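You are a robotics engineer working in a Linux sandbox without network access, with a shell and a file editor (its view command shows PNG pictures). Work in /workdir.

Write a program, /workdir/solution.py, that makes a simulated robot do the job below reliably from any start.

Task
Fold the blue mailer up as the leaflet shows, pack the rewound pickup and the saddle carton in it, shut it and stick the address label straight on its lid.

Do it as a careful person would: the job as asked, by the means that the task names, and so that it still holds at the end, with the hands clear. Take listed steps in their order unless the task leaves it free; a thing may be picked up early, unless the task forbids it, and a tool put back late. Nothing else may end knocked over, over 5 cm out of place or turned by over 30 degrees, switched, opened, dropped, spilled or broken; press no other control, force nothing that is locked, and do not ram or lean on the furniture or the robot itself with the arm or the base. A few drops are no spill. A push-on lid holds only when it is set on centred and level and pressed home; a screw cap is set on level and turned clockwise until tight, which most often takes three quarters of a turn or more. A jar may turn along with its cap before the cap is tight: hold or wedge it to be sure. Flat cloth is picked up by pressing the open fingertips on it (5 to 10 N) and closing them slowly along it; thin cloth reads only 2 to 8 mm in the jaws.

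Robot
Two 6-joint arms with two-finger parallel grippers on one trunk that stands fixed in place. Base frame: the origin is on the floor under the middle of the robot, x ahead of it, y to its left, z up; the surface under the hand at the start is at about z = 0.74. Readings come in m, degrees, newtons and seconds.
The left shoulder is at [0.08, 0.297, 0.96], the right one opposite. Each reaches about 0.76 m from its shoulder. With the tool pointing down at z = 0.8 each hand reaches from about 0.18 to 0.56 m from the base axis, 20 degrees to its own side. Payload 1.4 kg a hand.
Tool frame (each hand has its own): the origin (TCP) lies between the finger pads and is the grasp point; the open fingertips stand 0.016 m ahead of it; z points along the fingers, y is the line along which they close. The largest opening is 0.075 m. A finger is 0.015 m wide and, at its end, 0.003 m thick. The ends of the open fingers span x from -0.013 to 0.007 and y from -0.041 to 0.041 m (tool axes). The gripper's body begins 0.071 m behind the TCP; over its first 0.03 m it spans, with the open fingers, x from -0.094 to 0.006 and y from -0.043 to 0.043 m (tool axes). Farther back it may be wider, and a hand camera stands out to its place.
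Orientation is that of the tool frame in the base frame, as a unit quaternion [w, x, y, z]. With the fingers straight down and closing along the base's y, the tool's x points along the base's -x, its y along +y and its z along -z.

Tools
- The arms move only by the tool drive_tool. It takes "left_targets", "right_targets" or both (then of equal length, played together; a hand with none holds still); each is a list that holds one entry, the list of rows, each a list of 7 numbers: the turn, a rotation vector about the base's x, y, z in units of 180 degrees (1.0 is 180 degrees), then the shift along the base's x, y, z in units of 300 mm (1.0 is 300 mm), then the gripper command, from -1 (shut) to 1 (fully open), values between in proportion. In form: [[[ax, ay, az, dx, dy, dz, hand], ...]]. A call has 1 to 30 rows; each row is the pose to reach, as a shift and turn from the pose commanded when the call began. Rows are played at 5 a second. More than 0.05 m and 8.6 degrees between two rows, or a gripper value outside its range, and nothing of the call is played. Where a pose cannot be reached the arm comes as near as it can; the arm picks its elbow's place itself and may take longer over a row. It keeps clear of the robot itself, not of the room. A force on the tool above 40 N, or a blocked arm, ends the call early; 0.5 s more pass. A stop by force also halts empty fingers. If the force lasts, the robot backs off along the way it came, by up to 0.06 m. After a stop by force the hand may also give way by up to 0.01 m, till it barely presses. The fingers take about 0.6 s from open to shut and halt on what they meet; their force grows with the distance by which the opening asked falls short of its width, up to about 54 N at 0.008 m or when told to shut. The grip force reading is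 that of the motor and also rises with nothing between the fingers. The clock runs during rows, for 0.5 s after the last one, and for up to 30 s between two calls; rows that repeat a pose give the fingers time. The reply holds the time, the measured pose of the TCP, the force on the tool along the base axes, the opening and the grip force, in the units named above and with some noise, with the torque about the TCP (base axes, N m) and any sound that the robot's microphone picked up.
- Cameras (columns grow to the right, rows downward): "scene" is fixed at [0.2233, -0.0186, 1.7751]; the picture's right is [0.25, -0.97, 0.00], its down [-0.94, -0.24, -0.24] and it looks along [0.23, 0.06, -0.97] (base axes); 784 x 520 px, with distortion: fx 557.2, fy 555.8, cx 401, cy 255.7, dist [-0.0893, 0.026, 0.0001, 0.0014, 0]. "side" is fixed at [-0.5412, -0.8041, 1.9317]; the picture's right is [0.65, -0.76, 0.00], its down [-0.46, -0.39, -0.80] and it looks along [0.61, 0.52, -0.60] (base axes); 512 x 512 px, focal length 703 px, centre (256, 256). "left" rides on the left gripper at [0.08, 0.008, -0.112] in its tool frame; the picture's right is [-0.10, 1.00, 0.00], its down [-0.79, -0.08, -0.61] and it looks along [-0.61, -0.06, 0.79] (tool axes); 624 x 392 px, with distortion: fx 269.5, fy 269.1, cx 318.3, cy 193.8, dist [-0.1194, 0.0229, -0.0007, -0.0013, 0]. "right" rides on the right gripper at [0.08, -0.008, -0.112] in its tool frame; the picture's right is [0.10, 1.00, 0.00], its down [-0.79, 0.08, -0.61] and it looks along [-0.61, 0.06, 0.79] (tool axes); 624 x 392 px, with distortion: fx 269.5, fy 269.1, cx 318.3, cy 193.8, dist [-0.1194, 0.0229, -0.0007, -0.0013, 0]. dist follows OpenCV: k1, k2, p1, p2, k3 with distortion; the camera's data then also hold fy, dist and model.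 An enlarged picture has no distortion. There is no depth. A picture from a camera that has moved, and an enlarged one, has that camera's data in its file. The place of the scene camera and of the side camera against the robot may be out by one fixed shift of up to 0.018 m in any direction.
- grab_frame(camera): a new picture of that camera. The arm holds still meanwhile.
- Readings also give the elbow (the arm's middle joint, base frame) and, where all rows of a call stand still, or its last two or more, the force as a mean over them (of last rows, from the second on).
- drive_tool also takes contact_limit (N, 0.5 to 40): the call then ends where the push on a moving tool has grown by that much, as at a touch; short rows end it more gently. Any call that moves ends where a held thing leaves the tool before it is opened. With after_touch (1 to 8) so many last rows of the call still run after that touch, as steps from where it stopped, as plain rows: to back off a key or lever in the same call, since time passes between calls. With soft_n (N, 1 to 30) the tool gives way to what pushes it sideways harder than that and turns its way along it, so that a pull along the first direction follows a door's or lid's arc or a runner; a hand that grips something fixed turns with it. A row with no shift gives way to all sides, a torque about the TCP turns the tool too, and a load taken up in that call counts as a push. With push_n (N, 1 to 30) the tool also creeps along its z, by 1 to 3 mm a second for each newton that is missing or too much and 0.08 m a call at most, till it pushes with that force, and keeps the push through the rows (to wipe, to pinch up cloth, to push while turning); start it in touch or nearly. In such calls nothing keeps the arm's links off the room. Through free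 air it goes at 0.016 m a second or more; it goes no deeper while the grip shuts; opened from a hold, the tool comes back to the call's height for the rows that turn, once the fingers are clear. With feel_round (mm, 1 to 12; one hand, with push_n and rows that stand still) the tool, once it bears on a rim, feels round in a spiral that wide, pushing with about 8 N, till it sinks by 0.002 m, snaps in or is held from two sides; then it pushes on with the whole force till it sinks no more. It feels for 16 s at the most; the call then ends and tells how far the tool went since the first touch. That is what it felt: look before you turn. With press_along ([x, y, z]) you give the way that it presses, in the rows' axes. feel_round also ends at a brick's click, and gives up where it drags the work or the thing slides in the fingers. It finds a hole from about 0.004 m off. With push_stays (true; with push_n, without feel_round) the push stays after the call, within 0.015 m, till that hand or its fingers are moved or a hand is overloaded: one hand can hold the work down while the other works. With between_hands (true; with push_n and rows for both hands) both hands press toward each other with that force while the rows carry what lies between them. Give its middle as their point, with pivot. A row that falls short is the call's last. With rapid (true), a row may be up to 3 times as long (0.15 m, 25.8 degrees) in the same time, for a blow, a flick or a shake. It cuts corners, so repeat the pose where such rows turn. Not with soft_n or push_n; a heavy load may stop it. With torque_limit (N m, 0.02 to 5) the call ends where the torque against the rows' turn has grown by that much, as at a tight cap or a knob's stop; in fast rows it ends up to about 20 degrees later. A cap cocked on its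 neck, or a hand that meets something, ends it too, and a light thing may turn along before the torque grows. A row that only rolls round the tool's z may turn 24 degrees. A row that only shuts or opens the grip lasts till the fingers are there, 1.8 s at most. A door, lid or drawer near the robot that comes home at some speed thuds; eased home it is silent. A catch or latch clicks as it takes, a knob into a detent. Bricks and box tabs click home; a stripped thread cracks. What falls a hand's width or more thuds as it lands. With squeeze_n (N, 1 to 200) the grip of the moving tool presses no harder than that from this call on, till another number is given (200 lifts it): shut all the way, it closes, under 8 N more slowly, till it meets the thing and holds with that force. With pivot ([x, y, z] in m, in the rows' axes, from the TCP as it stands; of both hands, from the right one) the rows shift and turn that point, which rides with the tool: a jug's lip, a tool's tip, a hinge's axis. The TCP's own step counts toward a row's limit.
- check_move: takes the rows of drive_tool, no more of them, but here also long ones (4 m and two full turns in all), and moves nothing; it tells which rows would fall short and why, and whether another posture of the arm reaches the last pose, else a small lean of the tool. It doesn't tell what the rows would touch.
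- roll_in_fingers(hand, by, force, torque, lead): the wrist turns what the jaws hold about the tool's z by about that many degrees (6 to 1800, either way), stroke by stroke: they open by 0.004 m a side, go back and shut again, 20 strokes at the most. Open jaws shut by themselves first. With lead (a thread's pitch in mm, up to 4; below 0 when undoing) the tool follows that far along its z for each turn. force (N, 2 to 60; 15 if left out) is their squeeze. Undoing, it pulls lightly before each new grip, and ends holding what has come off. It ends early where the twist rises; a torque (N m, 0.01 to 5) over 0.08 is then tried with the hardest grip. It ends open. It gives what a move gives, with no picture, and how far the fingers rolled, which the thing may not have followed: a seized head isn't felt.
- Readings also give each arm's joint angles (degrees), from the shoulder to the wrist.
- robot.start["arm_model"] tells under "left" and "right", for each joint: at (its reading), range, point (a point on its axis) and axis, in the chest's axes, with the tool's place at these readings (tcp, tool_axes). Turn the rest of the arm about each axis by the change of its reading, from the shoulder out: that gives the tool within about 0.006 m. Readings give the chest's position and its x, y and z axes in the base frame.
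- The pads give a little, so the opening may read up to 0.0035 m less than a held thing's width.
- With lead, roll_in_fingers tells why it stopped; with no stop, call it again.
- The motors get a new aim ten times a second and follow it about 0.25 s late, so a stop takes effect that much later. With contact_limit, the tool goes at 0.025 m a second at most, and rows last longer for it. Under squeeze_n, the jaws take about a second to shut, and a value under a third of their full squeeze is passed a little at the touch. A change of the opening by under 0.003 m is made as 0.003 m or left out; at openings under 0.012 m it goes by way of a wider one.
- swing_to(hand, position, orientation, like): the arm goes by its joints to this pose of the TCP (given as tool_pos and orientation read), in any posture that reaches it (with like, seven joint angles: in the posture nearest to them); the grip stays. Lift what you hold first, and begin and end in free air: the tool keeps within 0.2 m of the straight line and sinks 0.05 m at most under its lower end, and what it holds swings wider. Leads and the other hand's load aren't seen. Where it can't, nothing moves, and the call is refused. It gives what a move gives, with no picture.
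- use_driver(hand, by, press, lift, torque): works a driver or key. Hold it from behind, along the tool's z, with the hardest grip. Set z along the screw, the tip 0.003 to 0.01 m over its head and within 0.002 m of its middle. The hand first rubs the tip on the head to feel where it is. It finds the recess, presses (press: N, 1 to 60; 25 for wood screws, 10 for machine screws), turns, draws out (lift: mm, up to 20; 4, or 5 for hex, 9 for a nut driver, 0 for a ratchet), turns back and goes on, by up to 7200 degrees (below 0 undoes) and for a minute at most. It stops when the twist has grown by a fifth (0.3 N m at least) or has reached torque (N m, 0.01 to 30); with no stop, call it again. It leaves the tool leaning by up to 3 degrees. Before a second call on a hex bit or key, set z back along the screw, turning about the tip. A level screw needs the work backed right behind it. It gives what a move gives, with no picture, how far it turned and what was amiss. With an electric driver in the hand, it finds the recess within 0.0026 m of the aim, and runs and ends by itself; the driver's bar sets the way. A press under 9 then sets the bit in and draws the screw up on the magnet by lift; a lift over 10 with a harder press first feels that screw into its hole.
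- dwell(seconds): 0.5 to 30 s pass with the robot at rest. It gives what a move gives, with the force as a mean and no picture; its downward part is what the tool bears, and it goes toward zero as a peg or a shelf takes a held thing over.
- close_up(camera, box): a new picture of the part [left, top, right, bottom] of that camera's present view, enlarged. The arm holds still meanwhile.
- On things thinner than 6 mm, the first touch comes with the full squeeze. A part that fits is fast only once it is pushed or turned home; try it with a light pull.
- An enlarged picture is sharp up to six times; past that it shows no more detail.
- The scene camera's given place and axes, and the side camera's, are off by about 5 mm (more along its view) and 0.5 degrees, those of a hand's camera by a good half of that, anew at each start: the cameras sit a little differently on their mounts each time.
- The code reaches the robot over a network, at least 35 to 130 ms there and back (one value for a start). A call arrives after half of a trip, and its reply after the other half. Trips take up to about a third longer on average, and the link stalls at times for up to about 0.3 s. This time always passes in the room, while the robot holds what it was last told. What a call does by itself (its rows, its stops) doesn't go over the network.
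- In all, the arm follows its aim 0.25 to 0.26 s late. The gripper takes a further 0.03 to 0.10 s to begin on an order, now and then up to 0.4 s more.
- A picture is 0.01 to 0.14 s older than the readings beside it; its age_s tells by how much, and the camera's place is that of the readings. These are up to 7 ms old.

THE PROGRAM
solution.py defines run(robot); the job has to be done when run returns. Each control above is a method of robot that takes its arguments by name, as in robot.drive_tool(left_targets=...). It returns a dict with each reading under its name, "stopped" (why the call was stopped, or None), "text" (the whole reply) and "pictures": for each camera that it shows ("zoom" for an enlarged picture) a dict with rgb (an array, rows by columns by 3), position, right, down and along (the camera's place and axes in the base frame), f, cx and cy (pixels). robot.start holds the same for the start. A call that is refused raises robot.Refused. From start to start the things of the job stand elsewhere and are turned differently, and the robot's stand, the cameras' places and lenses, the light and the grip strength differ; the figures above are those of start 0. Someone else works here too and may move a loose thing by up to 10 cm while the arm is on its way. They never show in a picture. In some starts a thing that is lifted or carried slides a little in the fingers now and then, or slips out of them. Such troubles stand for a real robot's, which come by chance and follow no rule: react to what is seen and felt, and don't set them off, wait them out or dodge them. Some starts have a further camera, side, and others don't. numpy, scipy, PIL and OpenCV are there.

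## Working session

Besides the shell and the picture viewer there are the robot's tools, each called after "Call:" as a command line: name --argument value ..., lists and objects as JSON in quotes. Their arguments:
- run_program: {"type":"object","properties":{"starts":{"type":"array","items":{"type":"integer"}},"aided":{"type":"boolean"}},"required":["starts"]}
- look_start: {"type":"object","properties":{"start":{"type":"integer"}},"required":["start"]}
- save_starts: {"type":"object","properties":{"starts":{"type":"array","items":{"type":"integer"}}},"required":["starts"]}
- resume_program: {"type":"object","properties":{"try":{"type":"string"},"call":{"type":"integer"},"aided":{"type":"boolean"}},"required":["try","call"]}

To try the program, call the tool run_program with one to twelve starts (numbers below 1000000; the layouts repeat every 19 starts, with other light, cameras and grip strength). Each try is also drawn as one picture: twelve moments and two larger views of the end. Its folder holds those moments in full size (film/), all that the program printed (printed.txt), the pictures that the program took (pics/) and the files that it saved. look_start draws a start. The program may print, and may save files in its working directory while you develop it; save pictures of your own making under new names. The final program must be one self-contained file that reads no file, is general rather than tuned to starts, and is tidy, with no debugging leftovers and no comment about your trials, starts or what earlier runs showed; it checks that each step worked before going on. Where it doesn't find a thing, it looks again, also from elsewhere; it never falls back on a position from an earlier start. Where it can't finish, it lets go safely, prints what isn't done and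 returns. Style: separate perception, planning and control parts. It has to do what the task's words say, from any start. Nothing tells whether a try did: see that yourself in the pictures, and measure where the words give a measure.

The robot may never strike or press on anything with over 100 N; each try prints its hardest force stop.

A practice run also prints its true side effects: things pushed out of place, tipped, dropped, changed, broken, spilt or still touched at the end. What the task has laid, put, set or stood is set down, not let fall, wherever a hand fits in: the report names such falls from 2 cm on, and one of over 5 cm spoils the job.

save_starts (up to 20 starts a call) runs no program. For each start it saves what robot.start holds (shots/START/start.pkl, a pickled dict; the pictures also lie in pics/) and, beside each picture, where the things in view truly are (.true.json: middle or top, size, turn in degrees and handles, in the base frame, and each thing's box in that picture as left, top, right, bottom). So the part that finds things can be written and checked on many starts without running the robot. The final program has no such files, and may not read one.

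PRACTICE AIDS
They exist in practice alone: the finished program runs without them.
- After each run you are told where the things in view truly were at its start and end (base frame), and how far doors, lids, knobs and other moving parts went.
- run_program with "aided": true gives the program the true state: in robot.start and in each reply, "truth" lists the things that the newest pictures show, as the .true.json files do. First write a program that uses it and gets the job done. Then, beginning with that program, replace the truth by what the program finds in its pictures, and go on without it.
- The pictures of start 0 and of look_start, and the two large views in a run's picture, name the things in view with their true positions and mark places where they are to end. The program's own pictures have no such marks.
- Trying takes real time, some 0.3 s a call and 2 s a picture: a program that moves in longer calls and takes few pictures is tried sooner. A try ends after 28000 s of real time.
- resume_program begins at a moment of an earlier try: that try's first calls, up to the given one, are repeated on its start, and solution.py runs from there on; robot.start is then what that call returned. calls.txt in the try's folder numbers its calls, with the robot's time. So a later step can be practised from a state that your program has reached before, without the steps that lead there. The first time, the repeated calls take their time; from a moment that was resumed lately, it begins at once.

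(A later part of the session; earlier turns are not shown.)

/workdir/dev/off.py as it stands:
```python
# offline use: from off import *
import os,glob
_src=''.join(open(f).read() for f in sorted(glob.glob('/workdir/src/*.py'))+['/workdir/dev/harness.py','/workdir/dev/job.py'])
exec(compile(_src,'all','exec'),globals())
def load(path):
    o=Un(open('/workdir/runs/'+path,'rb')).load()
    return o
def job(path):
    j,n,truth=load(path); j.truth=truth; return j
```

```bash
cd /workdir && wc -l src/*.py dev/*.py && cat /tmp/a.py
```

```text
   102 src/10_geometry.py
   158 src/20_things.py
   143 src/30_arm.py
   307 src/40_perception.py
   167 src/45_tracking.py
   208 src/50_planning.py
   587 src/55_strokes.py
   189 src/57_places.py
   170 src/60_control.py
   571 src/70_job.py
    23 dev/a1.py
    17 dev/a2.py
    14 dev/a3.py
    27 dev/a4.py
    52 dev/a5.py
    18 dev/a6.py
    21 dev/a7.py
    14 dev/a8.py
    50 dev/a9.py
    14 dev/b1.py
    15 dev/b2.py
    18 dev/b3.py
    25 dev/b4.py
     8 dev/b5.py
    17 dev/b6.py
    12 dev/c1.py
     5 dev/c2.py
     8 dev/c3.py
   162 dev/cal.py
    18 dev/d1.py
    21 dev/dry.py
    18 dev/e1.py
    28 dev/e10.py
    25 dev/e11.py
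    22 dev/e12.py
    22 dev/e13.py
    12 dev/e14.py
    14 dev/e15.py
    13 dev/e16.py
    12 dev/e17.py
     9 dev/e18.py
     6 dev/e19.py
    24 dev/e2.py
     7 dev/e20.py
    12 dev/e21.py
    10 dev/e22.py
     6 dev/e23.py
     6 dev/e24.py
    11 dev/e24d.py
     7 dev/e25.py
    10 dev/e26.py
    14 dev/e27.py
     8 dev/e28.py
    17 dev/e29.py
    26 dev/e3.py
    18 dev/e30.py
    18 dev/e31.py
     5 dev/e32.py
     5 dev/e33.py
     9 dev/e34.py
     4 dev/e35.py
     4 dev/e36.py
     5 dev/e37.py
    12 dev/e38.py
    19 dev/e39.py
    23 dev/e4.py
    16 dev/e40.py
    17 dev/e41.py
    29 dev/e42.py
     3 dev/e5.py
    27 dev/e6.py
    27 dev/e7.py
    26 dev/e8.py
    20 dev/e9.py
     4 dev/ed.py
    21 dev/fake.py
     2 dev/full.py
    23 dev/geom0.py
    57 dev/harness.py
   154 dev/job.py
    91 dev/lib0.py
    43 dev/lib1.py
    47 dev/lib2.py
    27 dev/lib3.py
    13 dev/mont.py
     9 dev/off.py
     2 dev/r.py
     4 dev/sv.py
    10 dev/t1.py
    15 dev/t2.py
     5 dev/t3.py
    12 dev/t4.py
     6 dev/t5.py
     6 dev/t6.py
    15 dev/t7.py
    29 dev/t8.py
    16 dev/v1.py
    21 dev/v2.py
    13 dev/v3.py
    14 dev/v4.py
     7 dev/vw.py
    22 dev/x.py
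  4475 total
import sys; sys.path.insert(0,'/workdir/dev')
from off import *
j=job('084_start1/ck_pack.pkl'); upgrade(j); j.room.blocks={}
for yaw in (-120,-105,-90,-75,-60):
    print('yaw',yaw)
    for y in (150,75,0,-75,-150):
        row=[]
        for x in (260,300,340,380,420,460):
            m=j.mailer.moved(flat_pose(x,y,yaw,TABLE)); c,w,_=best_way(j.rig.arms,j.room,m,tuck_ways(m))
            row.append(f'{c:4.1f}{w.hand[0]}{w.details[1]}{"+-"[w.details[2]<0]}' if w else '   .    ')
        print(f'{y:5}',*row)
```

```bash
cd /workdir && cat src/10_geometry.py src/20_things.py
```

```text
"""Fold a roll-end mailer, pack two things in it, shut it and label it.

Lengths are in millimetres, joint angles in radians and all other angles in degrees.
The mailer's own frame has X to the right, Y from the front wall to the lid and Z up.
"""
import contextlib
import copy
import functools
import itertools
import re

import cv2
import numpy as np
from scipy.optimize import least_squares
from scipy.sparse.csgraph import dijkstra
from scipy.spatial.transform import Rotation

X, Y, Z = np.eye(3)
HANDS = ("left", "right")
OTHER = {"left": "right", "right": "left"}
SIDE = {"left": -1, "right": 1}


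class Trouble(Exception):
    """A step cannot be done."""


class Setback(Trouble):
    """A step did not work, but may when it is planned afresh."""


# ======================================================================================
# Geometry
# ======================================================================================

def sin(degrees):
    return np.sin(np.radians(degrees))


def cos(degrees):
    return np.cos(np.radians(degrees))


def unit(v):
    v = np.asarray(v, float)
    return v / np.linalg.norm(v, axis=-1, keepdims=True)


def turn(axis, degrees):
    return cv2.Rodrigues(unit(axis) * np.radians(degrees))[0]


def pose(position=(0, 0, 0), axes=np.eye(3)):
    position, axes = np.asarray(position, float), np.asarray(axes, float)
    frame = np.zeros(np.broadcast_shapes(position.shape[:-1], axes.shape[:-2]) + (4, 4))
    frame[..., :3, :3], frame[..., :3, 3], frame[..., 3, 3] = axes, position, 1
    return frame


def small_motion(x):
    """The pose for a shift x[:3] and a rotation vector x[3:6] in degrees."""
    return pose(x[:3], cv2.Rodrigues(np.radians(np.array(x[3:6], float)))[0])


def flat_pose(x, y, yaw, z):
    return pose((x, y, z), turn(Z, yaw))


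def yaw_of(frame):
    return np.degrees(np.arctan2(frame[1, 0], frame[0, 0]))


def wrap(angle, period=360):
    return (angle + period / 2) % period - period / 2


def apply(frame, points):
    return np.asarray(points, float) @ frame[:3, :3].T + frame[:3, 3]


def inverse(frame):
    return np.linalg.inv(frame)


def turn_between(a, b):
    """The rotation vector, in degrees, that takes the axes of pose a to those of pose b."""
    return np.degrees(Rotation.from_matrix(b[..., :3, :3] @ np.swapaxes(a[..., :3, :3], -1, -2)).as_rotvec())


def blend(a, b, share):
    axes = cv2.Rodrigues(np.radians(turn_between(a, b)) * share)[0] @ a[:3, :3]
    return pose(a[:3, 3] * (1 - share) + b[:3, 3] * share, axes)


def arc(centre, radius, first, last, count):
    return [(centre[0] + radius * cos(a), centre[1] + radius * sin(a)) for a in np.linspace(first, last, count)]


def rectangle(x0, x1, y0, y1):
    return [(x0, y0), (x1, y0), (x1, y1), (x0, y1)]


# ======================================================================================
# Models of the things
# ======================================================================================

TABLE = 740.0
CARD = 2.6
HALF_WIDTH, HALF_DEPTH, WALL = 83.3, 51.5, 58.0
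LID_END = 209.4
FULL_FOLD = 141.0
SIZES = {"pickup": (92, 19, 16), "carton": (72, 44, 17), "feeder": (120, 118, 75), "label": (60, 80, 0)}
ITEMS = ("carton", "pickup")
LID_TOP = 60.5
LABEL_ON_FEEDER, LABEL_ON_LID = (0, -42.7, 75), (22, 1, LID_TOP)
LEAFLET_SLOPE = 58.0


class Panel:
    """A flat piece of the blank: its outline there, and the crease that joins it to its parent."""

    def __init__(self, parent, hinge, outward, outline):
        self.parent = parent
        self.hinge = np.array([*hinge, CARD / 2])
        self.outward = np.array([*outward, 0.0])
        self.axis = np.cross(self.outward, Z)
        self.outline = np.array(outline, float)
        if cv2.contourArea(self.outline.astype(np.float32), oriented=True) < 0:
            self.outline = self.outline[::-1]
        hull = cv2.convexHull(self.outline.astype(np.float32))[:, 0].astype(float)
        along = unit(np.roll(hull, -1, 0) - hull)
        self.normals = np.c_[along[:, 1], -along[:, 0]]
        self.limits = (self.normals * hull).sum(1)
        on_crease = np.abs((self.outline - hinge) @ outward) < 1
        self.stiffness = 0.021 * np.ptp(self.outline[on_crease] @ self.axis[:2]) if parent else 0.0


def cut_panels():
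    def mirrored(half):
        return half + [(-x, y) for x, y in half[::-1] if x > 0.01]

    panels = {
        "base": Panel(None, (0, HALF_DEPTH), (0, -1), rectangle(-HALF_WIDTH, HALF_WIDTH, -HALF_DEPTH, HALF_DEPTH)),
        "front": Panel("base", (0, -HALF_DEPTH), (0, -1),
                       mirrored(arc((0, -109.6), 11, 90, 0, 5) + [(80, -109.6), (80, -HALF_DEPTH)])),
        "back": Panel("base", (0, HALF_DEPTH), (0, 1), rectangle(-80, 80, HALF_DEPTH, 109.4)),
        "lid": Panel("back", (0, 109.4), (0, 1), rectangle(-72.5, 72.5, 109.4, 209.4)),
        "tuck": Panel("lid", (0, 209.4), (0, 1), mirrored([(67.3, 209.4)] + arc((46.3, 240.3), 21, 0, 90, 5))),
    }
    ear = [(80, 55), (123.5, 55), (127.5, 59), (127.5, 92), (102, 106), (80, 107.3)]
    wing = [(72.5, 112.5), (79, 113.5), (86, 116.5), (94.5, 122.3), (103, 130.5), (113, 143.5), (121, 155),
            (121, 185.5), (72.5, 202.5)]
    for name, s in SIDE.items():
        def add(part, parent, hinge_x, outline):
            panels[f"{name} {part}"] = Panel(parent, (s * hinge_x, 0), (s, 0), [(s * x, y) for x, y in outline])
        add("front ear", "front", 80, [(x, -y) for x, y in ear])
        add("back ear", "back", 80, ear)
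        add("outer", "base", HALF_WIDTH, rectangle(HALF_WIDTH, 141.3, -52.9, 52.9))
        add("top", f"{name} outer", 141.3, rectangle(141.3, 148.1, -48.7, 48.7))
        add("inner", f"{name} top", 148.1, [(148.1, -48.4), (204.3, -45.8), (204.3, 45.8), (148.1, 48.4)])
        add("wing", "lid", 72, wing)
    return panels


PANELS = cut_panels()
CREASES = [name for name in PANELS if name != "base"]
EARS = {wall: [f"{side} {wall} ear" for side in SIDE] for wall in ("front", "back")}


class Mailer:
    """The mailer's place on the table and the angle of each crease; the base's angle tips it back over its rear edge."""

    def __init__(self, frame, angles=None):
        self.frame = frame
        self.angles = dict.fromkeys(PANELS, 0.0) | (angles or {})
        self.frames = None

    def folded(self, angles):
        return Mailer(self.frame, self.angles | angles)

    def moved(self, frame):
        return Mailer(frame, self.angles)

    def panel_frames(self):
        """For each panel, the pose that takes its points from the flat blank to the room."""
        if self.frames is None:
            self.frames = {}
            for name, panel in PANELS.items():
                axes = turn(panel.axis, self.angles[name])
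                self.frames[name] = self.frames.get(panel.parent, self.frame) @ pose(panel.hinge - axes @ panel.hinge, axes)
        return self.frames

    def point(self, x, y, z=0.0):
        return apply(self.frame, (x, y, z))

    def top(self):
        frames = self.panel_frames()
        return max((panel.outline @ frames[name][2, :2]).max() + frames[name][2, 3] for name, panel in PANELS.items()) + CARD

    def rise(self, name):
        """How high above the table the underside of a panel's free edge is."""
        panel = PANELS[name]
        edge = panel.outline[np.argmax(panel.outline @ panel.outward[:2])]
        return apply(self.panel_frames()[name], (*edge, 0))[2] - self.frame[2, 3]

    def direction(self, x, y, z=0.0):
        return self.frame[:3, :3] @ (x, y, z)

    def torque(self, name, angle):
        """What it takes, in N mm, to bend a crease from where it rests to this angle."""
        return PANELS[name].stiffness * np.clip(angle - self.angles[name] + 3, 0, angle / 2 + 6)

    def sprung_back(self, angles, held=False):
        """The mailer after creases were bent to these angles and let go: they keep about half."""
        share = 0.58 if held else 0.52
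        return self.folded({name: max(self.angles[name], share * angle - 3) for name, angle in angles.items()})

    def distances(self, points, names=PANELS, within=np.inf):
        """How far each point is from the nearest of these panels; exact up to the given distance."""
        frames = self.panel_frames()
        nearest = np.full(len(points), np.inf, points.dtype)
        for name in names:
            panel, frame = PANELS[name], frames[name].astype(points.dtype)
            above = np.abs(points @ frame[:3, 2] - frame[:3, 3] @ frame[:3, 2] - CARD / 2) - CARD / 2
            near = np.flatnonzero(above < within)
            flat = frame[:3, :2].T @ (points[near] - frame[:3, 3]).T
            beside = (panel.normals.astype(points.dtype) @ flat - panel.limits.astype(points.dtype)[:, None]).max(0)
            nearest[near] = np.minimum(nearest[near], np.hypot(np.maximum(beside, 0), np.maximum(above[near], 0)))
        return nearest


class Block:
    """A box-shaped thing or obstacle; the frame's origin is its middle."""

    def __init__(self, frame, size):
        self.frame, self.size = frame, np.array(size, float)
        self.top = frame[2, 3] + np.abs(frame[2, :3]) @ self.size / 2

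    def distances(self, points):
        frame = self.frame.astype(points.dtype)
        beyond = np.abs(frame[:3, :3].T @ (points - frame[:3, 3]).T) - self.size.astype(points.dtype)[:, None] / 2
        return np.sqrt((np.maximum(beyond, 0) ** 2).sum(0)) + np.minimum(beyond.max(0), 0)


def obstacle(name, frame):
    """The block that a thing fills, from its pose on the table."""
    if name == "leaflet":
        return Block(frame @ pose(axes=turn(X, LEAFLET_SLOPE)) @ pose((0, 151, -60)), (440, 302, 120))
    if name == "feeder":
        return Block(frame @ pose((0, -12, 37.5)), (120, 142, 75))
    return Block(frame @ pose((0, 0, SIZES[name][2] / 2)), SIZES[name])


def spheres_in(name, frame):
    """Spheres (x, y, z, radius) that roughly fill a thing that is to be packed."""
    length, width, height = SIZES[name]
    middles = itertools.product(np.linspace(8 - length / 2, length / 2 - 8, 7), np.linspace(8 - width / 2, width / 2 - 8, 3), [height / 2])
    return np.c_[apply(frame, list(middles)), np.full(21, 12.0)]
```

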